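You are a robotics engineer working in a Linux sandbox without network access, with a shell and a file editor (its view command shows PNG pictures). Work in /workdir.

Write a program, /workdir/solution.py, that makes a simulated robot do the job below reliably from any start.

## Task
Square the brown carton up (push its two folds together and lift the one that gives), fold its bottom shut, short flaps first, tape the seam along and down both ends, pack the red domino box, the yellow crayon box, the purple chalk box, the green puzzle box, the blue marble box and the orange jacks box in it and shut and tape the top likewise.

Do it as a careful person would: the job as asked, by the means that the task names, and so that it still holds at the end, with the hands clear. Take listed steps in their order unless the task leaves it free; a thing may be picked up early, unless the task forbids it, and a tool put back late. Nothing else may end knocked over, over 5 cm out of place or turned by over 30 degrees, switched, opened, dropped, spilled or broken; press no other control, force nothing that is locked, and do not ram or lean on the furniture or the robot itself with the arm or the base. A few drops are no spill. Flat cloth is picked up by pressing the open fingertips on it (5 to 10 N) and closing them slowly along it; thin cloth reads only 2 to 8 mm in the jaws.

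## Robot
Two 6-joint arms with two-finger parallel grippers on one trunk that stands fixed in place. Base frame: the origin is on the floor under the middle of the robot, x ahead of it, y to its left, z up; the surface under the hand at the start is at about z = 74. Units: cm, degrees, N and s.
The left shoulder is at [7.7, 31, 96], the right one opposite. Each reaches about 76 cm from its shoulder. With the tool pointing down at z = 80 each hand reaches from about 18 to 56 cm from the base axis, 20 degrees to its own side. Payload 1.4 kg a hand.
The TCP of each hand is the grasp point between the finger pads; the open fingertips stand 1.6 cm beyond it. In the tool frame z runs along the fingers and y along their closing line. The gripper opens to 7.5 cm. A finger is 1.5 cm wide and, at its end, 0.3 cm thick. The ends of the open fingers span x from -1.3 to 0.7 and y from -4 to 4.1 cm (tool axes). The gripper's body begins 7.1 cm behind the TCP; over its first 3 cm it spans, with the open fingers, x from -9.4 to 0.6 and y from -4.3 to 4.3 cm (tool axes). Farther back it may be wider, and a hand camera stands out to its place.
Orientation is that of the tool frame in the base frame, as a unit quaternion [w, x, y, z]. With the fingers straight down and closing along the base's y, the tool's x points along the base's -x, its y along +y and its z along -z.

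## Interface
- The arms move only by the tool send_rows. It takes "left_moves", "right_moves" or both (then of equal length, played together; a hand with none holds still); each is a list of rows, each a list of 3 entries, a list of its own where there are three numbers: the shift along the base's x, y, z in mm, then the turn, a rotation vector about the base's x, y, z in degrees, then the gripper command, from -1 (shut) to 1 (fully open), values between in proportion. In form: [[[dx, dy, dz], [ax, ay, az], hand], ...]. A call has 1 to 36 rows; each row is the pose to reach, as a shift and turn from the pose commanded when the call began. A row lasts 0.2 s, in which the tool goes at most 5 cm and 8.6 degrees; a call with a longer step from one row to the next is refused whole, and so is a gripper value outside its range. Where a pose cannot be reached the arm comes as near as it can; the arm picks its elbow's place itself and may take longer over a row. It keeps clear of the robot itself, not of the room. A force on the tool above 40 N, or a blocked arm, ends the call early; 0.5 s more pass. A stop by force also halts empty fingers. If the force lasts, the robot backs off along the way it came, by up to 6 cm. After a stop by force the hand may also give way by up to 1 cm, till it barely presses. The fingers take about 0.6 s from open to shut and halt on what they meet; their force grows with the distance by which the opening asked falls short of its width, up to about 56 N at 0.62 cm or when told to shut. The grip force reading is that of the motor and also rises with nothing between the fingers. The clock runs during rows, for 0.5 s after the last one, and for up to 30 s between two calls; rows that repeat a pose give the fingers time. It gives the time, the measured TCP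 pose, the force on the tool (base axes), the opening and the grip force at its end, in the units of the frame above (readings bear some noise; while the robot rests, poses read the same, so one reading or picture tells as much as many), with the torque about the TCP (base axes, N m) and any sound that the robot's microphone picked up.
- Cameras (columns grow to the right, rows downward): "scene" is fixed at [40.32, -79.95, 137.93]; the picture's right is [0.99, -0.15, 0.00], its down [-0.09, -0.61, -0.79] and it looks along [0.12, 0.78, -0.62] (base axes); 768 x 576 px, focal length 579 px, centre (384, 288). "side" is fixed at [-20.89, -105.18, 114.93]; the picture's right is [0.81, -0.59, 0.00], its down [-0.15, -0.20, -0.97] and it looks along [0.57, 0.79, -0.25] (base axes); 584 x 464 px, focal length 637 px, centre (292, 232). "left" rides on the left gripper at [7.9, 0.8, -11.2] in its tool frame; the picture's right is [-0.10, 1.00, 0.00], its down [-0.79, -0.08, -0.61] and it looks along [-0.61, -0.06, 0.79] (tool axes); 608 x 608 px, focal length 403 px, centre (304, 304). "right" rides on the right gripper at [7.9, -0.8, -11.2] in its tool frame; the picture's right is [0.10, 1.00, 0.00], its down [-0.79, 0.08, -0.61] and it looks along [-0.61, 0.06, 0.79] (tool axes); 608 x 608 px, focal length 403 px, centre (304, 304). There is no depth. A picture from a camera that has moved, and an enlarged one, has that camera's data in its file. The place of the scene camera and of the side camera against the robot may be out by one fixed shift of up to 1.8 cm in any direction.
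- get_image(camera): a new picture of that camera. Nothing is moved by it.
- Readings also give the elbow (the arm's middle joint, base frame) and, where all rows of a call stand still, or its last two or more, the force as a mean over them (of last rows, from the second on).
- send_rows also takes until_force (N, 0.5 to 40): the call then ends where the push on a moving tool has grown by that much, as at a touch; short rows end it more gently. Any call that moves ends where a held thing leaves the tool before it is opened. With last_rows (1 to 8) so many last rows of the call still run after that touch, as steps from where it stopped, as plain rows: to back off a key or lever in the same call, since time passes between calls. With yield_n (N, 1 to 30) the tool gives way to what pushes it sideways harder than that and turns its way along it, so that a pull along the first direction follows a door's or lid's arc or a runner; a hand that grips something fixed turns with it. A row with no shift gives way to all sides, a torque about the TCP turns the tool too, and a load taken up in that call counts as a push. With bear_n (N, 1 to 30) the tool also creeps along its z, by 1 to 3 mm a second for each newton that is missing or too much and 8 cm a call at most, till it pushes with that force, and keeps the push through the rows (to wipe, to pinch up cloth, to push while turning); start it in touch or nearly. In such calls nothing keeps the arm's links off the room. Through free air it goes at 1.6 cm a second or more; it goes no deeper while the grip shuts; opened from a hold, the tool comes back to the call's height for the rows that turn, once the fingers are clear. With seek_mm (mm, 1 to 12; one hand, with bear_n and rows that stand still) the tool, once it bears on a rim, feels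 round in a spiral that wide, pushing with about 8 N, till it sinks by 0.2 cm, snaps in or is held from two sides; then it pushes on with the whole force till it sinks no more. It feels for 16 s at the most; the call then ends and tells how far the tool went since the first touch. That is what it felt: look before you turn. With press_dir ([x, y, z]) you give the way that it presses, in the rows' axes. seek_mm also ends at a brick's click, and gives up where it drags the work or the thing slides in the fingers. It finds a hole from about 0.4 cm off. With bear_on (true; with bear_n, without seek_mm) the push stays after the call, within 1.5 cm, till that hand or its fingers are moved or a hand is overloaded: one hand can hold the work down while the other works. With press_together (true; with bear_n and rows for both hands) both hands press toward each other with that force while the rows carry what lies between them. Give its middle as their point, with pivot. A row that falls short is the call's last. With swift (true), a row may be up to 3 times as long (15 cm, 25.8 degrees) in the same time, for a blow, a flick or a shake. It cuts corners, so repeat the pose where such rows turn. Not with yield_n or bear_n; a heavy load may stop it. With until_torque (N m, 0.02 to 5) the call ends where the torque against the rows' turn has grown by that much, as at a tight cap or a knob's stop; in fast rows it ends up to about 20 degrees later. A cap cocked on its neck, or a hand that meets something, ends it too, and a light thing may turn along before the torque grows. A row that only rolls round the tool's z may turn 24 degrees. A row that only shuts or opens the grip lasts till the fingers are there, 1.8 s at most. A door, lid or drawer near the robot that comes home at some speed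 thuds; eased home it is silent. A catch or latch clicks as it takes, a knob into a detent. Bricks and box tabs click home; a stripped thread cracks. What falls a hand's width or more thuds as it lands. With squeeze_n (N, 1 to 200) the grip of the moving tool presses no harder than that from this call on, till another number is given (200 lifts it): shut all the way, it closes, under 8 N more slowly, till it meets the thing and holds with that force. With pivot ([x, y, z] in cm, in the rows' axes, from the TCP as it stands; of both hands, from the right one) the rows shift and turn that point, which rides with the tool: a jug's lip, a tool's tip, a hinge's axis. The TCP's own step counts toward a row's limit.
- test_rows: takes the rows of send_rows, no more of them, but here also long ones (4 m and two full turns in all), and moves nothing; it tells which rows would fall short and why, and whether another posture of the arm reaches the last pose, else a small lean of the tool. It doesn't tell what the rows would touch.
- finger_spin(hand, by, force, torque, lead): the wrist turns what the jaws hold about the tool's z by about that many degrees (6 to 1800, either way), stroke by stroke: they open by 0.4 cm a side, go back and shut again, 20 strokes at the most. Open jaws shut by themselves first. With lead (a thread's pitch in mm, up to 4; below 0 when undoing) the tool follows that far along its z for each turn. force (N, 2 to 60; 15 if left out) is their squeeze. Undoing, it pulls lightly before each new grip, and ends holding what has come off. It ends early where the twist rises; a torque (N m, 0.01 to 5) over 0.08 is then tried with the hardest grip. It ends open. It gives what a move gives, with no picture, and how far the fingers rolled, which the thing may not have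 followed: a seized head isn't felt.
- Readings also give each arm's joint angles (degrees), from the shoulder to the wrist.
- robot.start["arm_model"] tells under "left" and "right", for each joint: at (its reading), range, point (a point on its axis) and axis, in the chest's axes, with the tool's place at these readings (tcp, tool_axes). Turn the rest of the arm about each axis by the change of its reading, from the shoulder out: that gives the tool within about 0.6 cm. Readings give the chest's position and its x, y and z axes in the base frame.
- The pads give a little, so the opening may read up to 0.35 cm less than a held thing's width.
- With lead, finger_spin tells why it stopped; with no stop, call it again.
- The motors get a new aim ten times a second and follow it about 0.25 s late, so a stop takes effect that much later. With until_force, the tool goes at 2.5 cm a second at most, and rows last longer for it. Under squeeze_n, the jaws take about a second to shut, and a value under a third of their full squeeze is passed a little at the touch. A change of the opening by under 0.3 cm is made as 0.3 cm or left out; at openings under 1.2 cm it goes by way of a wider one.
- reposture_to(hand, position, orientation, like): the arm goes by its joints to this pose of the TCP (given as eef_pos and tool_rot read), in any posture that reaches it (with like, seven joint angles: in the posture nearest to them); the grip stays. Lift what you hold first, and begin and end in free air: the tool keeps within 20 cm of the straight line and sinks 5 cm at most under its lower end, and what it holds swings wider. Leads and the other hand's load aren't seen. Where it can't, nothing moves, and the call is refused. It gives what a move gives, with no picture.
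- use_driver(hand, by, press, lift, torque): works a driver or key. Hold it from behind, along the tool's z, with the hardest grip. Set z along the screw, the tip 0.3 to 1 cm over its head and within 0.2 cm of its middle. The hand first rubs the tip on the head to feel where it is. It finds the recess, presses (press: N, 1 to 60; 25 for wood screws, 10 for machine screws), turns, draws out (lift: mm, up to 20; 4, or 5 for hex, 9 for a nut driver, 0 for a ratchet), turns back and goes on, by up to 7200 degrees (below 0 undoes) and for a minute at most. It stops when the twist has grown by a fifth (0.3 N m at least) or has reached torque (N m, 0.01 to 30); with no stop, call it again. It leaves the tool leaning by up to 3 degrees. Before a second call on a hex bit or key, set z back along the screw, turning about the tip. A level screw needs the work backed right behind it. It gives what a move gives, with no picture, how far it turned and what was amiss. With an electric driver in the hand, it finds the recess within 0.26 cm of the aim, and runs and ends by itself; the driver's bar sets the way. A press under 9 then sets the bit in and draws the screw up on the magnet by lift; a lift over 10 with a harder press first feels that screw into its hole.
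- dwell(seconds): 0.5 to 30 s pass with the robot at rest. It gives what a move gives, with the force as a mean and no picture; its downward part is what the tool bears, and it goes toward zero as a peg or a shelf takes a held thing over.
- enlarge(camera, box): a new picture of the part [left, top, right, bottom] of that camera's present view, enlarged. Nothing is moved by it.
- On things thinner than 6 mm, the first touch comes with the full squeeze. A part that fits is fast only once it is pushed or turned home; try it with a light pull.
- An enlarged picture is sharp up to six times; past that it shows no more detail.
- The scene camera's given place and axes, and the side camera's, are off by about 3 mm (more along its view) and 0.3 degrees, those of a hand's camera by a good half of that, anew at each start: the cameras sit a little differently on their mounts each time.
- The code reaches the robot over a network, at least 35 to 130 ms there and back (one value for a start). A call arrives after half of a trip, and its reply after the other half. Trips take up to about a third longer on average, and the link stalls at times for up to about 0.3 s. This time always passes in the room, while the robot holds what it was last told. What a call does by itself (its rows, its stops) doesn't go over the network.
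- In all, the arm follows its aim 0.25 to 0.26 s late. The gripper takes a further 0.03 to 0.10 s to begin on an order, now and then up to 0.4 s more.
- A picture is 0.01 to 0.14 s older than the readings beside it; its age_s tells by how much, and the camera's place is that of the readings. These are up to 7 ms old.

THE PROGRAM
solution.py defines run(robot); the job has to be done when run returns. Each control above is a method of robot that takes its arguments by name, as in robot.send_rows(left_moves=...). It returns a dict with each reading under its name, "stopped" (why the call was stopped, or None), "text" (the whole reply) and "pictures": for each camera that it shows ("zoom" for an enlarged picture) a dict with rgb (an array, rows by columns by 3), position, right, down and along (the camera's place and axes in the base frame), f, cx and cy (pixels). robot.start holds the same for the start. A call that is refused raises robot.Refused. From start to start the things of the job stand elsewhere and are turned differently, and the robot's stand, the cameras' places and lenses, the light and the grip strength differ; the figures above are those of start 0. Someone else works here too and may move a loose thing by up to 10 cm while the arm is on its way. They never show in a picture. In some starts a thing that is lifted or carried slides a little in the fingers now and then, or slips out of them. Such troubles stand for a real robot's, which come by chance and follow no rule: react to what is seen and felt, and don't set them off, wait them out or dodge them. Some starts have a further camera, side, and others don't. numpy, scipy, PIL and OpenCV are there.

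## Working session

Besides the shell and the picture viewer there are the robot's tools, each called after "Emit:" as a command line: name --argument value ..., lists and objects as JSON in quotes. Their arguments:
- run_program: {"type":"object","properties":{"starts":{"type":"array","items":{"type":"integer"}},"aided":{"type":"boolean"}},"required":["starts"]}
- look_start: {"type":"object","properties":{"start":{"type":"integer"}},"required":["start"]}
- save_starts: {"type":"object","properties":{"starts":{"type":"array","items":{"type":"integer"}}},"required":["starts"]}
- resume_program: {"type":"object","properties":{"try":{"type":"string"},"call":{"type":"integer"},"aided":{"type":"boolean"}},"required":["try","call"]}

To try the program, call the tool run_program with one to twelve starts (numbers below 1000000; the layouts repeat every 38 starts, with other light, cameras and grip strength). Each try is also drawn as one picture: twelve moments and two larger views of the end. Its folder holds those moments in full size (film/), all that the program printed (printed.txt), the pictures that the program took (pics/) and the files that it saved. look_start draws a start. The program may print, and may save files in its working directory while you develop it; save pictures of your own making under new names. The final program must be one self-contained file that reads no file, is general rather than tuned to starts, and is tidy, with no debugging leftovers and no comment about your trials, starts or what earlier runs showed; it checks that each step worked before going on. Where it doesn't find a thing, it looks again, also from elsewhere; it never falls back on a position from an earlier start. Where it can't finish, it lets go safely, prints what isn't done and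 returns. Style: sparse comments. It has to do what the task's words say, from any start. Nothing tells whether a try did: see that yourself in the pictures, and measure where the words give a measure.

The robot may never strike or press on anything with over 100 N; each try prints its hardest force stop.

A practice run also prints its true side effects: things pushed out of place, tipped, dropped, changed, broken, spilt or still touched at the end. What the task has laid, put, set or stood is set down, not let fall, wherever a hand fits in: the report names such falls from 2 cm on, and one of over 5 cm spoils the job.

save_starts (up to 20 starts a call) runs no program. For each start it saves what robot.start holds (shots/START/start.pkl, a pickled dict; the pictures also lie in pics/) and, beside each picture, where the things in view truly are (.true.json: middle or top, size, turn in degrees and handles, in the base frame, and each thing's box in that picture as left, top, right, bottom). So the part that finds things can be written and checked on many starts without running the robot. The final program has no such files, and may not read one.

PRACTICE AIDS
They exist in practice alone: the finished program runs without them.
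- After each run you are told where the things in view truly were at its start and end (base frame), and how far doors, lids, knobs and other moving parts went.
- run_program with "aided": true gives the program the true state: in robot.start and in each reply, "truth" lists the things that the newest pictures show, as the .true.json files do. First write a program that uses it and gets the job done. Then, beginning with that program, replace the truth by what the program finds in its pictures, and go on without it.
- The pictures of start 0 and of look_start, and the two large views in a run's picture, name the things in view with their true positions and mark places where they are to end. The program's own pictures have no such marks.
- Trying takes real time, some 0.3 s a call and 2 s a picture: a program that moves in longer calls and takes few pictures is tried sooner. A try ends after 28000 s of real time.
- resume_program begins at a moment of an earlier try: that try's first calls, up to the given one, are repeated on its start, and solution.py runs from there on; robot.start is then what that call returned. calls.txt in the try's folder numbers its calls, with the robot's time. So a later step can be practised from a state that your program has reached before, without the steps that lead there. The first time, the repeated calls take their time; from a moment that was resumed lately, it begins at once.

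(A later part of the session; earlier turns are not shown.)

```bash
cd /workdir && sed -n 1,470p src2/i_job.py
```

```text
# ---------------------------------------------------------------- the job

LYING, UPRIGHT = carton(-180, 90, SHUT, OPEN), carton(90, 90, SHUT, OPEN)
SHEARED = [carton(-90, wall) for wall in (55, 72, 108, 125)]
LYING_PLACE = vec(48.6, -18.5)
# the angles at which the near, the short and the far upper flaps may be left standing
FLAP_STATES = [(0, 0, 0), (0, 30, 0), (0, 65, 0), (0, 75, 12), (0, 80, 28), (0, 85, 42), (0, 88, 53), (25, 88, 53),
               (42, 88, 42), (53, 88, 53), (90, 90, 90)]
# where in the carton each toy's inner lower edge is set down
SLOTS = {"red": (-5, 1.5, 0.7), "yellow": (-5, -2.1, 1.4), "purple": (5, -2.1, 1.4), "green": (5, 1.5, 0.7),
         "blue": (0, -1.7, 3.4), "orange": (0, 1.5, 4.3)}


def over_carton(T, pts):
    return (np.abs(apply(inv(T), pts)[..., :2]) < (LONG, WIDE)).all(-1)


class Job(Gunner):
    """The steps of the job."""

    inside, effort, flap_states = dict.fromkeys(TOYS, 0.0), 7, FLAP_STATES[:1]

    def make_room(self):
        """Chooses the place to work at, and clears it and the carton's way there."""
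        edge = next((x for x in range(10, 44) if self.table.inset([(x, -8, TABLE), (x, -20, TABLE)]) > 0), None)
        expect(edge, "there is no place on the table that both hands can work at")
        self.spot = vec(np.clip(edge + 11, 43, 49), -13)
        self.landing, self.berth = self.spot + (0, 0.8 * (self.spot[0] - 43)), vec(max(self.spot[0], 47), -24)
        start, end = self.where("carton"), placed(*self.berth, -90)
        self.zones = [block((-20 - 1.5 * t, 20 + 2.5 * t), (-13.5, 13.5), (-1, 9), None, blend(start, end, t))
                      for t in np.linspace(0, 1, 5)]
        self.zones.append(block((-17, 20), (-14.5, 16), (-1, 9), None, placed(*self.spot, -90)))
        if self.in_the_way(*self.things["gun"]):
            self.stage_gun()
        for name in sorted(TOYS, key=lambda n: self.where(n)[0, 3]):
            if self.in_the_way(*self.things[name]):
                self.move_toy(name, lambda: self.waiting_places(name))
        self.zones = self.zones[-2:]

    def waiting_places(self, name):
        places = self.free_places(name, np.arange(24, 66, 3), np.arange(-4, 42, 3), (-60, -20, 20, 90), self.zones)
        base = self.bot.arm["left"].base
        places.sort(key=lambda p: max(45, np.linalg.norm(p[1][:3, 3] - base)) / 8 - min(p[0], 4.5) + abs(p[1][1, 0]))
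        return [T for room, T in places[:60] if room > 1]

    def see_sleeve(self):
        """Finds the carton on its long wall, and the angle of its end walls."""
        def attempt(angle, T, level, reach):
            """T is the middle of the lower (level -1) or of the upper wall (1), as seen from above."""
            return locate(views, carton(0, angle), T @ pose(-level * WIDE * cosd(angle) * X), reach, 2 * reach)

        shape, T = self.things["carton"]
        guess = T @ pose(-WIDE * cosd(shape.wall) * X)
        self.bot.stand_back(apply(guess, carton(0).corners[::3]))
        views = [self.bot.view("scene", guess[:3, 3] + 6 * Z, 30)]
        seen = max((attempt(a, guess @ pose(x * X), -1, 3) for a in (2, 25, 50, 70, 80, 90) for x in (0, -4.5)),
                   key=lambda s: s.merit)
        for step in (8, 4, 2, 1):
            wall = seen.shape.wall
            others = [attempt(a, seen.T @ pose(level * WIDE * cosd(wall) * X), level, 0.5)
                      for a in (wall - step, wall + step) for level in (-1, 1) if a > 1]
            seen = max([seen] + others, key=lambda s: s.merit)
        self.things["carton"] = seen.shape, seen.T
        if not seen.sure:
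            self.see_carton([carton(0, a) for a in (2, 25, 50, 70, 90, 110)], reach=4, free=HANDS)
        return self.things["carton"][0].wall

    def square(self):
        for least in (89, 89, 87, 85, 85):
            wall = self.see_sleeve()
            if wall >= least:
                return
            if wall < 8:
                self.things["carton"] = FLAT, self.where("carton")
                self.lay_out(self.berth)
            if wall < 65:
                self.raise_fold()
            else:
                self.bend_over()
        raise Failure("the carton does not stay square")

    def bend_over(self):
        """Presses on top of a sleeve that has sprung back, and takes it well past square."""
        bot, (shape, T) = self.bot, self.things["carton"]
        C = T @ pose(-WIDE * cosd(shape.wall) * X)

        def on_top(angle):
            p = apply(C, (LONG - 2.5 + 2 * WIDE * cosd(angle), 0, 2 * WIDE * sind(angle) + 2 * BOARD))
            return reaching(p, aim(leaning(C[:3, 0], 15), -C[:3, 1]))

        bot.shut("right")
        self.approach(right=shifted(on_top(shape.wall), 3 * Z))
        bot.settle("right", tries=1)
        bot.move(right=on_top(shape.wall), push={"right": -5 * Z}, step=0.8)
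        bot.move(right=[on_top(a) for a in np.linspace(shape.wall, 138, 8)[1:]], push={"right": -10 * Z}, step=0.8)
        bot.robot.dwell(seconds=6)
        bot.move(right=[on_top(a) for a in (125, 110, 95)], push={"right": -2 * Z}, step=1.2)
        bot.move(right=shifted(on_top(95), 4 * Z), push={"right": 0 * Z}, step=1)
        self.things["carton"] = carton(0), C

    def raise_fold(self):
        """Holds the left fold, and lifts the right one up and over, far enough for the creases to take."""
        bot, (shape, T) = self.bot, self.things["carton"]
        C = T @ pose((-WIDE * cosd(shape.wall), 0, 0))
        u, v = C[:3, 0], C[:3, 1]
        flat, stay, low, slack, floor = shape.wall < 8, 0.0, 0.0, 0.0, 0.0

        def finger(x, z, lean):
            return reaching(apply(C, (x, 0, z)), aim(leaning(u, lean), -v))

        def holding(out=0.0, up=0.0):
            return finger(stay - 11 - out, low + up, 42)

        def fold_at(angle, lean=28):
            deep = np.interp(angle, (2, 30), (0, 1))
            T = finger(LONG + 2 * WIDE * cosd(angle) + 0.5 * deep + slack, floor + 2 * WIDE * sind(angle), lean)
            return shifted(T, T[:3, 2] * (0.3 + 1.2 * deep))

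        def squeeze(force):
            return {"left": force * u - 3 * Z, "right": -force * u}

        beside = finger(28.5, 1.2, 28) if flat else shifted(fold_at(shape.wall), 2 * u)
        bot.shut(*HANDS)
        self.approach(left=holding(1.5, 6), right=shifted(beside, 4.5 * Z))
        bot.move(left=holding(1.5, 1.2), right=beside, step=1.5)
        bot.settle(*HANDS)
        if flat:
            bot.move(left=holding(1.5), right=finger(28.5, 0, 28), push=each(-3 * Z), rows=3)
            floor, low = bot.miss("right")[2], bot.miss("left")[2]
            bot.move(right=finger(28.5, floor + 0.3, 28), push={"right": 0 * Z}, rows=2)
            bot.settle("right", within=0.15)
            bot.move(left=holding(), right=finger(26, floor + 0.3, 28), push=squeeze(4), rows=4)
            bot.press(**squeeze(9))
            stay, slack = bot.miss("left") @ u, bot.miss("right") @ u
            expect(abs(slack - stay) < 3, "the fingers have missed the carton's folds")
            bot.move(left=holding(), right=finger(26 + slack, floor + 2.8, 28), step=0.7)
            bot.press(**squeeze(18), rows=6)
            bot.press_together(28, rows=self.effort)
        else:
            bot.move(left=holding(1.5), push={"left": -3 * Z}, rows=3)
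            bot.move(left=holding(), right=fold_at(shape.wall), rows=4)
        for angle, force in ((20, 17), (30, 14), (45, 8), (60, 4), (75, 2), (88, 2)):
            if angle > shape.wall:
                bot.move(right=fold_at(angle), push=squeeze(force if flat else min(force, 9)), step=1.0)
                if flat and angle == 45 and (bot.miss("right") - bot.miss("left")) @ u > 0.8:
                    self.effort = 11
                    bot.move(right=fold_at(4), step=1.0)
                    raise Failure("the folds do not give")
                expect(np.linalg.norm(bot.miss("right")) < 4, "the fold does not rise")
        bot.move(right=fold_at(97, 45), push={"right": -2 * u - 2 * Z}, step=1)
        bot.press(right=-1.5 * u - 9 * Z)
        bot.move(left=[holding(2, 1), holding(7, 5), holding(16, 10)], push={"left": 0 * Z})
        for angle, lean, force in ((110, 40, 8), (122, 30, 6), (142, 20, 6)):
            bot.move(right=fold_at(angle, lean), push={"right": -u - force * Z}, step=1.0)
        bot.robot.dwell(seconds=6)
        bot.move(right=[fold_at(a, 25) for a in (125, 110, 95)], push={"right": -2 * Z}, step=1.5)
        bot.move(right=[shifted(fold_at(80, 25), d) for d in (2 * u + Z, 5 * (u + Z))], push={"right": 0 * Z})
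        self.things["carton"] = carton(0), shifted(C, -3 * u)

    def tumble(self):
        """Clamps the end walls near their near edges and lifts, so that the carton rolls over onto its far wall."""
        bot, (before, T) = self.bot, self.things["carton"]
        out, low = 4.5, 1.1
        start = T @ pose((0, -out, before.middle - low))
        end = placed(*LYING_PLACE, -90) @ pose((0, -low, LYING.middle + out))
        top = TABLE + np.hypot(LYING.middle + out, before.middle - low) + 0.5
        frames = [blend(start, end, t) for t in (0.1, 0.3, 0.55, 0.8, 1, 1, 1)]
        rises = 0.35, 0.7, 0.95, 1, 0.7, 0.3, -0.05
        frames = [shifted(F, rise * (top - F[2, 3]) * Z) for F, rise in zip(frames, rises)]

        def hands(F, off, up=0.0):
            v, poses = F[:3, 1], {}
            for hand in HANDS:
                u = bot.arm[hand].side * F[:3, 0]
                R = aim(leaning(u, 45), -v * cosd(15) + (Z + u) * sind(15) * sind(45))
                poses[hand] = reaching(F[:3, 3] - u * (LONG + 0.3 + off) + up * Z, R, vec(0.7, 0, 1.6))
            return poses

        def squeeze(F):
            return {"left": 7.5 * F[:3, 0], "right": -7.5 * F[:3, 0]}

        def spread(F):
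            return (bot.miss("right") - bot.miss("left")) @ F[:3, 0] / 2

        bot.shut(*HANDS)
        self.approach(**hands(start, 4, 2))
        bot.move(**hands(start, 1.2))
        bot.settle(*HANDS)
        bot.move(**hands(start, 0), push=squeeze(start), rows=6)
        off, stray = spread(start), each(0 * Z)
        expect(abs(off) < 1.5, "the fingers have missed the carton's end walls")
        for F in frames:
            bot.move(**{h: shifted(U, -stray[h]) for h, U in hands(F, off).items()}, push=squeeze(F), step=0.7)
            if spread(F) < -1.25:
                break
            stray = {h: np.clip(0.5 * (stray[h] + bot.miss(h) * (1, 0, 1)), -1.5, 1.5) for h in HANDS}
        bot.move(**hands(F, 1.5), push=each(0 * Z), rows=6)
        bot.move(**hands(F, 4.5, 2))
        self.see_carton([LYING, before], placed(*LYING_PLACE, -90), 4, 12, HANDS)
        expect(self.things["carton"][0] is LYING, "the carton has not turned over")

    def set_on_end(self, after):
        """Pinches the upper long flap of the lying carton, and rolls the carton onto its far end."""
        if self.things["carton"][0].roll:
            self.slide(LYING_PLACE, within=(1.4, 5))
        place = self.landing
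        bot, arm, (before, T) = self.bot, self.bot.arm["left"], self.things["carton"]
        far, near = before.corners[:, 1].max(), before.corners[:, 1].min()
        pivots = T @ pose(far * Y), placed(*place, -90) @ pose(-(WIDE + BOARD) * Y)
        frames = [shifted(blend(*pivots, t * t), min(1.5, 9 * t, 9 - 9 * t) * Z)
                  @ pose(R=rot(X, -90 * t)) @ pose(-far * Y) for t in np.linspace(0, 1, 10)]

        def pinch(x, lean, deep):
            R = aim(Y * cosd(lean) + X * sind(lean), Y * sind(lean) - X * cosd(lean))
            return reaching((x, near + deep, 2 * WIDE + 1.5 * BOARD), R, vec(-0.3, 0, 1.2))

        def before_edge(G):
            raised = G @ pose(R=rot(X, 14 * np.sign(G[2, 1])))
            return shifted(raised, (near - 2.4 - G[1, 3]) * Y - X)

        def merit(G):
            room, q = before.clearance(apply(G, outline(3.0))).min(), arm.ik(T @ before_edge(G))[0]
            margins = [arm.margin(T @ G) + 8, arm.margin(frames[-1] @ G) - 4, 4 * arm.from_trunk(q),
                       4 * arm.from_trunk(arm.ik(T @ G)[0])]
            return min(*margins, 6, 30 * room - 9) + G[1, 3] - near - abs(G[0, 3]) / 2

        G = max((pinch(*p) for p in product((1, 0, -2, -4), (45, 52, 60, 68), (2.6, 3.2, 4))), key=merit)
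        clear = before_edge(G)
        bot.jaws(left=4.5, rows=2)
        self.approach(left=T @ clear)
        bot.settle("left")
        bot.move(left=T @ G, step=1.2)
        bot.settle("left", tries=1)
        bot.jaws(left=0, squeeze=30, rows=6)
        held = 0.1 < bot.width("left") < 1.2
        if held:
            bot.move(left=[F @ G for F in frames[1:]] + [shifted(frames[-1] @ G, -0.2 * Z)], step=1.2, turn=4)
        bot.jaws(left=3.5)
        bot.move(left=frames[-1] @ shifted(G, clear[:3, 3] - G[:3, 3] - 2.5 * X) if held else T @ clear, step=1.5)
        self.see_carton([after, before], placed(*place, -90), 3, 8, HANDS)
        expect(self.things["carton"][0] is after, "the carton has not come to stand")

    def stand(self):
        shape = self.things["carton"][0]
        if shape.roll == 0:
            if abs(shape.wall - 90) > 8:
                self.square()
            self.set_on_end(carton(-90))

    def see_shear(self):
        """Finds the sleeve on its end, and the angle of its end walls."""
        views = self.see_carton([carton(-90), *SHEARED], reach=3, turn=12, free=HANDS)
        for step in (4, 2):
            shape, T = self.things["carton"]
            found = [locate(views, carton(-90, shape.wall + k * step), T, 0.5, 4) for k in range(-3, 4)]
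            weights = np.exp([25 * s.merit for s in found])
            wall = round(np.average([s.shape.wall for s in found], weights=weights))
            T = min(found, key=lambda s: abs(s.shape.wall - wall)).T
            self.things["carton"] = carton(-90, wall), T if T[1, 0] < 0 else slid(T, (0, 0, 180))
        return self.things["carton"]

    def true_up(self):
        """Sets the sleeve on its end square and in its place, if its flaps are all still up."""
        shape = self.things["carton"][0]
        if shape.roll > 0 or max(shape.flaps) > 30:
            return
        for slack in (1, 1, 1.2, 1.4, 1.6):
            shape, T = self.see_shear()
            errors = np.linalg.norm(T[:2, 3] - self.landing), abs(yaw_of(T) + 90), abs(shape.wall - 90)
            if (np.array(errors) < slack * vec(3.5, 8, 2.9)).all():
                self.things["carton"] = carton(-90), T
                return
            self.carry_sleeve(placed(*self.landing, yaw_of(T) - np.clip(yaw_of(T) + 90, -40, 40)))
        raise Failure("the carton does not stay square")

    def carry_sleeve(self, goal):
        """Pinches both short flaps, takes the sleeve to the goal and bends it square."""
        bot, (shape, T) = self.bot, self.things["carton"]
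        beyond = np.interp(shape.wall, (66, 88, 92, 114), (105, 95, 85, 75))
        lifted = [(blend(T, goal, t), np.interp(t, (0, 1), (shape.wall, 90)), 0.8) for t in (0, 0.5, 1)]
        stations = [(T, shape.wall, 0), *lifted, (goal, beyond, 0.8), (goal, 90, 0.8), (goal, 90, -0.3)]

        def path(hand, lean, along):
            poses = []
            for F, wall, up in stations:
                d = F[:3, :3] @ vec(cosd(wall), sind(wall), 0)
                p = apply(F, (-bot.arm[hand].side * (LONG + BOARD / 2), 0, 2 * shape.middle - 2.8 + up)) + along * d
                poses.append(reaching(p, aim(leaning(d, lean), -d), vec(-0.3, 0, 1.2)))
            return [backed(poses[0], 0.8), *poses, backed(poses[-1], 0.8)]

        paths = {h: max((path(h, *p) for p in product((30, 40, 20, 50, 10), (0, -2))),
                        key=lambda poses: min(8, bot.arm[h].margin(*poses))) for h in HANDS}
        bot.jaws(left=7, right=7, rows=2)
        self.approach(**{h: p[0] for h, p in paths.items()})
        bot.settle(*HANDS)
        bot.move(**{h: p[1] for h, p in paths.items()}, step=1.2)
        bot.jaws(left=0, right=0, squeeze=40, rows=7)
        held = all(0.1 < bot.width(h) < 1.2 for h in HANDS)
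        if held:
            bot.move(**{h: p[2:-1] for h, p in paths.items()}, step=1, turn=3, rows=3)
            self.things["carton"] = carton(-90), goal
        bot.jaws(left=4, right=4)
        bot.move(**{h: p[-1 if held else 0] for h, p in paths.items()}, step=1.5)

    def upper(self, near, short, far):
        """The standing carton's shape, with these angles of the flaps that are up."""
        if self.things["carton"][0].roll < 0:
            shape = carton(-90, 90, (near, short, far, short), OPEN)
        else:
            shape = carton(90, 90, SHUT, (far, short, near, short))
        shape.flaps = near, short, far
        return shape

    def standing(self, states):
        """The shapes that the standing carton may have, with its upper flaps in one of these states."""
        loose = self.things["carton"][0].roll < 0 and (0, 0, 0) in states
        return [self.upper(*state) for state in states] + SHEARED * loose

    def hinges(self):
        shape, T = self.things["carton"]
        return shifted(T, (shape.middle + HINGE - 0.1) * Z)

    def spread_long_flaps(self, most):
        """Bends both long flaps outward, so that the short ones can pass between them."""
        bot, B = self.bot, self.hinges()
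        u, v, limp = B[:3, 0], B[:3, 1], self.things["carton"][0].limp

        def inside(hand, angle, up=0.0):
            s, along = bot.arm[hand].side, 0.5 if limp and angle >= 0 else -1.5
            p = apply(B, (along * s, -s * (WIDE - 0.8 + 6 * sind(angle)), 5.7 * cosd(angle) + up))
            return reaching(p, aim(leaning(s * u, 40), -s * u))

        bot.shut(*HANDS)
        self.approach(**both(inside, -20, 5))
        bot.settle(*HANDS, tries=2)
        bot.move(**both(inside, -20), step=1.5)
        force = 2.0
        for angle in np.linspace(0, most, 4):
            bot.move(**both(inside, angle), push={"left": -force * v, "right": force * v}, step=0.8, rows=3)
            force = np.clip(force + 0.8 + 0.75 * (bot.miss("left") - bot.miss("right")) @ v, 1, 9)
        bot.move(**both(inside, -10), push=each(0 * Z), step=1)
        bot.move(**both(inside, -10, 5))
        self.see_carton(free=HANDS)

    def fold_short_flaps(self, most):
        for spread in (0, 16, 26):
            if spread:
                self.true_up()
                self.spread_long_flaps(spread)
            before = self.where("carton")
            if self.push_short_flaps(most):
                self.see_carton([self.upper(0, 65, 0)], reach=3)
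                # where only one flap gives, the carton is pushed aside
                shift, turn = gap(before, self.where("carton"))
                return expect(shift < 2.5 and turn < 11, "a short flap is still up")
            self.see_carton(self.standing([(0, 0, 0), (0, 25, 0)]), reach=4, turn=10, free=HANDS)
        raise Failure("the short flaps do not fold")

    def push_short_flaps(self, most):
        """Pushes them in against each other; tells whether they went."""
        bot, B = self.bot, self.hinges()
        u = B[:3, 0]

        def inward(hand, angle):
            return bot.arm[hand].side * u * cosd(angle) - Z * sind(angle)

        def on_flap(hand, angle, off=0.5, radius=5.8):
            s = bot.arm[hand].side
            p = apply(B, (-s * LONG, 0, -BOARD)) + radius * inward(hand, angle - 90) - off * inward(hand, angle)
            return reaching(p, aim(leaning(s * u, np.interp(angle, (0, 45, 90, 135), (56, 40, 32, 22))), -s * u))

        bot.jaws(left=5, right=5, rows=2)
        self.approach(**both(on_flap, 0, 4))
        bot.settle(*HANDS)
        bot.move(**both(on_flap, 0))
        force = 2.0
        for angle in [*range(12, most, 16), most]:
            bot.move(**both(on_flap, angle), push={h: force * inward(h, angle) for h in HANDS}, step=1)
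            lags = [-bot.miss(h) @ inward(h, angle) for h in HANDS]
            if np.mean(lags) > 1.6 or max(np.linalg.norm(bot.miss(h)) for h in HANDS) > 2.8:
                break
            force = np.clip(force + 1.5 * np.mean(lags) + 0.3, 1, 8)
        back = [a for a in (90, 60) if a < angle] or [angle]
        bot.move(**{h: [on_flap(h, a) for a in back] for h in HANDS}, push=each(0 * Z), step=1.5)
        bot.move(**(both(on_flap, 30, 2, 9) if angle > 70 else both(on_flap, 0, 3, 7)))
        return angle > 100

    def fold_far_flap(self, ajar):
        """Both hands pinch it at its root and turn it in; the right hand ends pressing it down."""
        bot, B = self.bot, self.hinges()
        u, v = B[:3, 0], B[:3, 1]

        def pinch(hand, angle, radius, x=5.8, lean=32, beyond=0.0, back=0.0, off=0.0, tilt=None):
            s = bot.arm[hand].side
            R = rot(u, angle if tilt is None else tilt) @ aim(leaning(s * u, lean), -s * u)
            p = apply(B, (-s * x, WIDE + beyond, 0)) + rot(u, angle) @ (radius * Z + off * v)
            return reaching(p - back * R[:, 2], R)

        def end_grip(angle, back=0.0):
            return pinch("left", angle, 5.5, x=8.2, lean=74, back=back)

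        def pin(angle, off):
            return pinch("right", angle, 5.0, x=1.5, lean=45, off=off, tilt=5)

        def seen_anew(*shapes, **options):
            self.see_carton(shapes, **options)
            return self.hinges(), *self.hinges()[:3, :2].T

        def turn_in(first):
            """One hand pinches first; the other keeps its short flap down until the far one covers it."""
            second, down = OTHER[first], each(1.5)
            bot.move(**both(pinch, 15, 10.5, beyond=2.2))
            bot.settle(*HANDS)
            bot.move(**both(pinch, 15, 5, beyond=1), step=1.2)
            for opening in (6, 5, 3.5, 1.5):
                bot.move(**both(pinch, 15, 0.6), opening={first: opening, second: max(opening, 3.5)},
                         push={h: -down[h] * Z for h in HANDS}, step=1, rows=4)
                down = {h: np.clip(down[h] + 3 * bot.miss(h)[2], 0, 9) for h in HANDS}
            for hand, angles in ((first, (22, 29, 36)), (second, (43, 51))):
                bot.jaws(**{hand: 0}, squeeze=25, rows=5)
                expect(0.1 < bot.width(hand) < 1.7, "the fingers have missed the far flap")
                for angle in angles:
                    bot.move(**both(pinch, angle, 0.6), push={h: -down[h] * Z for h in HANDS}, turn=3)
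                    down = {h: np.clip(down[h] + 2.5 * bot.miss(h)[2], 2, 9) for h in HANDS}
                    # a short flap that has sprung up stops the far one, which then prises the jaws open
                    if bot.miss(first)[2] > 1.9 or 25 < angle < 40 and bot.width(first) > 0.55:
                        bot.move(**both(pinch, 15, 0.6), push=each(0 * Z), turn=3)
                        bot.jaws(left=6, right=6)
                        bot.move(**both(pinch, 15, 5, beyond=1), step=1.2)
                        return False
            return True

        if ajar < 20:
            bot.jaws(left=6, right=6)
            first = "left" if self.things["carton"][0].roll > 0 else "right"
            if not turn_in(first):
                B, u, v = seen_anew(reach=2, turn=8)
                expect(turn_in(OTHER[first]), "the far flap jams on the short ones")
            bot.move(left=bot.goal("left"), opening={"left": 2}, push={"left": 0 * Z, "right": -5 * Z}, rows=3)
            bot.move(left=[pinch("left", 51, 4, x=7.5, lean=45), end_grip(51)], step=1.2, turn=5)
        else:
            bot.jaws(left=3.5)
            self.approach(left=end_grip(ajar, 6), right=shifted(pin(73, 4), 5 * Z))
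            bot.settle("left")
            bot.move(left=end_grip(ajar), step=1.2)
        bot.settle("left", tries=1)
        bot.jaws(left=0, squeeze=25, rows=5)
        expect(0.1 < bot.width("left") < 1.2, "the fingers have missed the far flap's end")
        bot.press(left=-6 * Z, right=0 * Z)
        if ajar < 20:
            bot.jaws(right=2)
            bot.move(right=pinch("right", 51, 0.8, back=10), step=1.5)
        bot.move(left=end_grip(74), push={"left": -7 * Z}, turn=2.5)
        bot.jaws(right=0)
        B, u, v = seen_anew(self.upper(0, 90, 74), reach=3.5, turn=10)
        bot.move(right=[shifted(bot.goal("right"), 3 * Z), pin(73, 4)])
        bot.settle("right")
        bot.move(right=pin(73, 0.3), step=1)
        bot.press(right=-13 * Z - 1.0 * v + 1.5 * u, left=0 * Z)
        bot.move(left=shifted(end_grip(74), 1.1 * Z), opening={"left": 3}, rows=5)
        bot.move(left=shifted(end_grip(74, 5), 1.1 * Z), step=1.2)
        bot.move(right=pin(90, 0.3), push={"right": -17 * Z}, step=0.5)
        bot.move(left=shifted(end_grip(74, 5), 9 * Z))
        self.see_carton([self.upper(0, 90, 90)], reach=2.5)
        expect(self.pressing("right", 2.7, 2.5), "the far flap is not down")

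    def pressing(self, hand, across, within):
        """Whether the fingertip lies on the shut flaps, this far beyond the seam."""
```

```bash
cd /workdir && sed -n 470,811p src2/i_job.py
```

```text
        """Whether the fingertip lies on the shut flaps, this far beyond the seam."""
        _, y, z = apply(inv(self.hinges()), self.bot.tip(hand))
        return abs(y - across) < within and abs(z - 0.6) < 1.3

    def fold_near_flap(self):
        """The left hand pushes it over, and ends pressing on both long flaps."""
        bot, B = self.bot, self.hinges()
        u, v, arm = B[:3, 0], B[:3, 1], bot.arm["left"]
        pinned, drift, more = bot.miss("right") @ v, 0.0, 0.0

        def on_flap(angle, off=0.0):
            R = rot(u, np.interp(angle, (0, 90), (20, 0))) @ aim(leaning(u, 40), -u)
            arm.tip = vec(0.5, -1.8 * np.sign(R[:, 1] @ v), 1.6)
            return reaching(apply(B, (-3, drift - WIDE, 0)) + rot(u, -angle) @ (5.9 * Z - (0.4 + off) * v), R, arm.tip)

        bot.jaws(left=3.6)
        bot.travel("left", shifted(on_flap(0, 1.5), 5 * Z))
        bot.settle("left")
        bot.move(left=on_flap(0, 1.5), step=1.5)
        for angle, force in ((0, 1), (10, 3.5), (20, 5.5), (32, 6.5), (45, 7.5), (60, 8.5), (75, 9.5), (90, 11)):
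            way = rot(u, -angle) @ v
            pushes = {"left": (force + more) * way, "right": 0.5 * v - 19 * Z}
            bot.move(left=on_flap(angle), push=pushes, step=1, rows=3)
            drift = np.clip(bot.miss("right") @ v - pinned, -0.7, 2.5)
            more = np.clip(more - 1.5 * (bot.tip("left") - apply(on_flap(angle), arm.tip)) @ way, -1, 5)
        arm.tip = FINGERTIP
        bot.press(left=-22 * Z, right=-3 * Z)
        bot.move(right=shifted(bot.goal("right"), 5 * Z + 3 * u), push={"right": 0 * Z}, step=1)
        self.see_carton([self.upper(90, 90, 90)], reach=2, free=["right"])
        expect(self.pressing("left", 0, 2), "the long flaps are not down")

    def hold_down(self):
        """The left hand presses on the seam near its left end."""
        bot, B = self.bot, self.hinges()
        T = reaching(apply(B, (-8.3, 0, 0.4)), aim(leaning(B[:3, 0], 40), -B[:3, 0]), vec(0.5, 0, 1.6))
        if bot.idle(["left"]):
            bot.jaws(left=6.5, rows=2)
            self.approach(left=shifted(T, 7 * Z))
            bot.settle("left")
            bot.move(left=shifted(T, 2.2 * Z), push={"left": -4 * Z}, step=1)
        elif gap(bot.goal("left"), T)[0] > 2.5:
            bot.move(left=shifted(bot.goal("left"), 2 * Z), push={"left": 0 * Z}, step=0.6)
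            bot.move(left=shifted(T, 2.2 * Z))
        else:
            return
        bot.move(left=T, push={"left": -18 * Z}, opening={"left": 3.6}, step=0.6)

    def tape_reaches(self, length):
        """Whether tape is to be seen down the right end wall, and this far along the seam."""
        for bearing in (-15, 20):
            B = self.hinges()
            close = self.glance("right", apply(B, (6, 0, -2)), 30, rot(Z, bearing) @ B[:3, 0], 45)
            views = self.see_carton([self.upper(90, 90, 90)], reach=2, views=[close] if close else [])
            down, along = self.tape_seen(self.hinges(), views)
            if down > 4 and along > length:
                return True
        return False

    def tape_half(self, length):
        """Tapes the right end, so that the tape then reaches this far along the seam."""
        for force in (5, 6, 7):
            if not self.held:
                self.pick_gun()
            if self.bot.idle(["left"]):
                self.hold_down()
                if length < 15:
                    self.see_carton(self.standing([(90, 90, 90), (40, 90, 90), (90, 90, 40)]), reach=2)
                    expect(min(self.things["carton"][0].flaps) == 90, "the long flaps are not down")
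            self.strip(self.hinges(), force, self.hold_down)
            self.rest_gun()
            if length > 15:
                self.let_up()
            if self.tape_reaches(length):
                return self.let_up()
        raise Failure("the tape does not stick")

    def let_up(self):
        if not self.bot.idle(["left"]):
            self.bot.move(left=shifted(self.bot.goal("left"), 4 * Z), push={"left": 0 * Z}, step=1)
            self.see_carton(free=HANDS)

    def fold_and_tape(self):
        """Folds the upper flaps down from where they stand, and lays the first strip."""
        near, short, far = self.things["carton"][0].flaps
        self.stage_gun()
        if self.things["carton"][0].limp:
            self.true_up()
            self.slide(self.landing, within=(6, 13))
        else:
            self.slide(self.spot, within=(2, 6) if far < 20 else (4, 8))
        if near < 40:
            if short < 45:
                self.flap_states = FLAP_STATES[:3]
                self.fold_short_flaps(120)
            self.flap_states = FLAP_STATES[2:8]
            self.fold_far_flap(far)
            self.flap_states = FLAP_STATES[5:10]
            self.fold_near_flap()
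        self.flap_states = FLAP_STATES[6:]
        self.tape_half(12)

    def tape_on(self):
        self.stage_gun()
        self.slide(self.spot, within=(3, 7))
        self.tape_half(20.5)

    def turn_over(self):
        if self.things["carton"][0].roll == -90:
            self.slide(self.spot, within=(4, 8))
            self.tumble()
        if self.things["carton"][0] is LYING:
            self.flap_states = FLAP_STATES[:1]
            self.set_on_end(UPRIGHT)

    def way_in(self, name):
        """The toy's poses from over the carton down to its place, where it stands on its inner edge."""
        x, side = SLOTS[name][0], np.sign(SLOTS[name][1])
        last = pose(SLOTS[name], rot(X, 21 * side)) @ pose(side * TOYS[name][1] / 2 * Y)
        poses = [pose((0.4 * x, 0, 19.5)), pose((0.85 * x, 0, 9)),
                 pose(last[:3, 3] * (0.93, 0.55, 1) + 4 * Z, rot(X, 13 * side)), last]
        return [self.where("carton") @ P @ pose(R=rot(Z, 180 * (x < 0))) for P in poses]

    def stow(self, name):
        """Lowers the toy that the right hand holds into the carton, and takes the hand out."""
        bot, arm = self.bot, self.bot.arm["right"]
        self.approach(right=self.way_in(name)[0] @ arm.grip)
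        way = [T @ arm.grip for T in self.way_in(name)]
        stops = (0.25, 0.6, 1), (1,), (0.4, 0.75)
        bot.creep("right", [blend(a, b, t) for a, b, ts in zip(way, way[1:], stops) for t in ts])
        bot.move(right=way[3], step=0.5, turn=2)
        expect(abs(bot.width("right") - TOYS[name][1]) < 0.6, f"the {name} box has left the hand")
        arm.weight = 0.0
        bot.press(right=-2 * Z, rows=3)
        bot.press(right=0 * Z, rows=1)
        bot.jaws(right=TOYS[name][1] + 0.9)
        del self.held["right"]
        arm.carry()
        short = max(0.0, bot.miss("right")[2] - 0.7) * Z
        bot.move(right=[shifted(way[3], short - 2.2 * way[3][:3, 2] + 0.5 * Z), shifted(way[2], short)], step=0.9)
        bot.move(right=[shifted(way[1], short), way[0]], opening={"right": 1}, step=1.8)

    def look_inside(self):
        """The toys whose colour the carton shows more of than at the last look."""
        T, before = self.where("carton"), self.inside
        view = self.glance("right", T[:3, 3] + 4 * Z, 29, T[:3, 0], 75)
        self.see_carton(reach=2, views=[view] if view else [])
        if view:
            within = over_carton(self.where("carton"), CELLS)
            self.inside = {name: 0.25 * from_above(view, name, 4)[1][within].sum() for name in TOYS}
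        return [name for name in TOYS if self.inside[name] > before[name] + 3]

    def find_fallen(self, name):
        (shape, T), before = self.things["carton"], self.inside
        near = name in TOYS and shape is UPRIGHT and gap(T, self.where(name))[0] < 22
        if not (near and name in self.look_inside()):
            with suppress(Failure):
                return self.find(name)
            expect(near and self.see_inside(name).fair, f"the {name} is not to be found")
        del self.things[name]
        self.inside = before
        for attempt in range(4):
            if self.fish_out(name, attempt):
                return

    def see_inside(self, name):
        """Finds a toy in the carton, where it may lie askew on others."""
        bot, C, views, found = self.bot, self.where("carton"), [], []
        target = apply(C, 4 * Z)
        bot.shut("right")
        for eye in ((7, 0, 33), (-2, 3, 33), (-2, -3, 33)):
            bot.travel("right", watching(target, apply(C, eye), C[:3, 0]))
            views.append(bot.view("right"))
            self.see_carton(reach=3, turn=8, views=views)
            C = self.where("carton")
            target = next((p + 4 * Z for p in spots(views[-1], name, 5, 4, 4) if over_carton(C, p)), target)
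        for shape, level, yaw in product(toy_sides(name), (0.7, 3.7), (0, 90)):
            T = locate(views, shape, shifted(placed(*target[:2], yaw), level * Z), 3, 45).T
            found += [Sighting(views, shape, turned(T, rot(T[:3, 0], roll), apply(T, shape.size[2] * Z)),
                               (0.8, 0.8, 0.5, 0.3, 0.2), nudged, (2, 2, 1.5, 10, 10, 20)) for roll in (0, -22, 22)]
        return max(found, key=lambda s: s.evidence - 0.45 * s.count)

    def ways_to(self, shape, T):
        """Ways into the carton to a toy, the best first: their merit, the grip, the opening and the hand's poses."""
        C, rim, found = self.where("carton"), UPRIGHT.corners[:, 2].max(), []
        for flip, lean, twist, tilt, spare in product((0, 180), (0, 12, 24, 36), (0, 15, -15, 30, -30),
                                                      (0, 11, -11, 22, -22), (2.8, 1.7)):
            grip, opening = toy_grip(shape.size, flip, lean, 0, 2.0), min(7.5, shape.size[1] + spare)
            goal = T @ pose(Z * 2 * sind(abs(tilt)), rot(Z, twist) @ rot(X, tilt)) @ grip
            middle, top = (C[:3, 3] - goal[:3, 3]) * (1, 1, 0), TABLE + 23 - goal[2, 3]
            way = [shifted(goal, t * middle + up * Z) for t, up in ((0.7, top), (0.2, 7), (0, 3), (0, 0))]
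            pts = np.vstack([apply(inv(C) @ U, outline(opening)) for U in way])
            room = np.maximum(((LONG, WIDE) - np.abs(pts[:, :2])).min(1), pts[:, 2] - rim).min()
            if room > -0.3 and goal[2, 2] < -0.7 and self.bot.arm["right"].margin(*way) > 3:
                cost = (abs(twist) + abs(tilt)) / 40 + lean / 200 - 0.5 * opening
                found.append((min(room, 0.8) - cost, grip, opening, way))
        return sorted(found, key=lambda f: -f[0])

    def fish_out(self, name, attempt):
        """Takes a fallen toy out of the carton again, and lays it on the table. Tells whether it could."""
        bot, seen = self.bot, self.see_inside(name)
        ways = self.ways_to(seen.shape, seen.T)[attempt:attempt + 5]
        options = ((grip, opening, way, T) for _, grip, opening, way in ways
                   for T in self.handy_places(name, seen.shape) if self.ease("right", T @ grip, opening) > 0.3)
        grip, opening, way, place = next(options, [None] * 4)
        if not seen.fair or way is None:
            return False
        bot.jaws(right=opening)
        bot.travel("right", way[0])
        with suppress(Failure):
            bot.creep("right", [*(blend(way[0], way[1], t) for t in (0.5, 0.8)), *way[1:3]])
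            expect(np.linalg.norm(bot.miss("right")) < 1.4, "the hand has met something")
            bot.move(right=way[3], step=0.6)
            if np.linalg.norm(bot.miss("right")) < 1.4:
                bot.jaws(right=0, squeeze=TOY_SQUEEZE, rows=7)
                if abs(bot.width("right") - seen.shape.size[1]) < 0.7:
                    bot.arm["right"].carry(seen.shape, shifted(grip, max(bot.miss("right")[2], 0) * Z), TOY_WEIGHT)
                    self.held["right"] = name, seen.shape, place, opening
                else:
                    bot.jaws(right=opening)
        bot.move(right=[U for U in way[:0:-1] if U[2, 3] > bot.read("right")[2, 3] + 1] + way[:1], step=1.2)
        if "right" in self.held:
            self.put("right", place, opening)
        return name in self.things

    def handy_places(self, name, shape):
        """Free places beside the carton, the best for the right hand first."""
        found = self.free_places(name, np.arange(27, 54, 3), np.arange(-11, 11, 3), (0, 30, 60, 90, -40, 180, 210),
                                 [block((-14, 14), (-11, 11), (-1, 9), None, self.where("carton"))], shape)
        best = placed(38, -3, 30)
        found.sort(key=lambda p: gap(p[1], best)[0] + abs(wrap(yaw_of(p[1]) - yaw_of(best), 180)) / 15 - min(p[0], 6))
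        return [T for room, T in found[:110] if room > 2]

    def pack(self, name):
        size = TOYS[name]
        grip, opening = toy_grip(size, 0, 24 if SLOTS[name][0] else 3, 0, 1.7), size[1] + 2

        def handy(T):
            return max((self.ease("right", slid(T, (0, 0, turn)) @ grip, opening, [name]), turn) for turn in (0, 180))

        def places():
            return (T for T in self.handy_places(name, self.things[name][0]) if handy(T)[0] > 0.8)

        def plan():
            shape, T = self.things[name]
            ease, turn = handy(T)
            if ease < 0.2 or shape.size != size:
                raise Moved(f"the {name} box has moved")
            self.things[name] = shape, slid(T, (0, 0, turn))
            return grip, opening, np.eye(4)

        if name not in self.things:
            return
        self.slide(vec(np.clip(self.spot[0] - 4, 40, 43), -26), within=(2.5, 6))
        for _ in range(5):
            if self.things[name][0].size != size:
                self.draw_near(name)
            elif handy(self.where(name))[0] < 0.6:
                self.move_toy(name, places)
        self.take("right", name, plan, TOY_SQUEEZE, size[1], TOY_WEIGHT)
        self.stow(name)
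        if name not in self.look_inside() and not self.see_inside(name).fair:
            with suppress(Failure):
                self.search(name, toy_sides(name))
            expect(name not in self.things, f"the {name} box is not in the carton")

    def recover(self):
        """Lets go, and sees how the carton has been left."""
        self.let_go()
        if self.table is None:
            return
        shape = self.things["carton"][0]
        if shape.roll == 0:
            shapes = [carton(0, wall) for wall in (2, 25, 50, 70, 90, 110)] + [carton(-90)]
        elif shape is LYING:
            shapes = [LYING, UPRIGHT]
        else:
            shapes = self.standing(self.flap_states) + [LYING] * (shape.roll < 0 and shape.flaps[0] == 90)
        views = self.see_carton(shapes, reach=6, turn=30, free=HANDS)
        shape, T = self.things["carton"]
        if shape.roll % 180 and shape.wall == 90 and len(self.flap_states) > 1:
            views += filter(None, (self.glance(h, T[:3, 3] + shape.middle * Z, 40) for h in HANDS
                                   if all(view.camera != h for view in views)))
            self.see_flaps(views)

    def see_flaps(self, views):
        """Finds the angles at which the upper flaps have been left standing."""
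        def best(states, T):
            return max((Sighting(views, self.upper(*state), T) for state in states), key=lambda s: s.evidence)

        seen = best(self.flap_states, self.where("carton"))
        for i in (1, 2, 0) if seen.shape.flaps[0] < 90 else ():
            old = seen.shape.flaps
            angles = [a for a in range(old[i] - 15, old[i] + 16, 3) if 0 <= a <= 90]
            seen = best([(*old[:i], a, *old[i + 1:]) for a in angles], seen.T)
        self.things["carton"] = seen.shape, seen.T

    def persist(self, step, *args):
        """Does a step; after a mishap, puts things in order and does it again."""
        mishaps = 0.0
        while True:
            try:
                if mishaps:
                    self.recover()
                return step(*args)
            except Exception as trouble:
                mishaps += 0.5 if isinstance(trouble, Moved) else 1
                if mishaps >= 7:
                    raise

    def steps(self):
        def seal(end):
            return [(f"folding the {end} shut", self.fold_and_tape),
                    (f"turning the carton for the {end}'s second strip", lambda: self.slide(self.spot, half_turn=True)),
                    (f"taping the {end}'s second end", self.tape_on)]

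        return [("finding the carton", self.calibrate), ("finding the other things", self.survey),
                ("making room", self.make_room), ("squaring the carton", self.square),
                ("standing it on end", self.stand), *seal("bottom"), ("turning it upright", self.turn_over),
                *[(f"packing the {name} box", lambda name=name: self.pack(name)) for name in TOYS],
                *seal("top"), ("putting the tape gun back", self.return_gun)]

    def leave(self):
        """Lets go of everything, and takes the hands clear."""
        for step in (self.let_go, self.return_gun, lambda: self.bot.stand_back(BENCH)):
            try:
                step()
            except Exception as trouble:
                print("While clearing up:", trouble)


def run(robot):
    job = Job(robot)
    steps = job.steps()
    for i, (what, step) in enumerate(steps):
        try:
            job.persist(step)
        except Exception as trouble:
            print(f"Stopped: {trouble}. Not done: {', '.join(what for what, _ in steps[i:])}.")
            break
    else:
        print("The carton is packed and taped.")
    job.leave()
```

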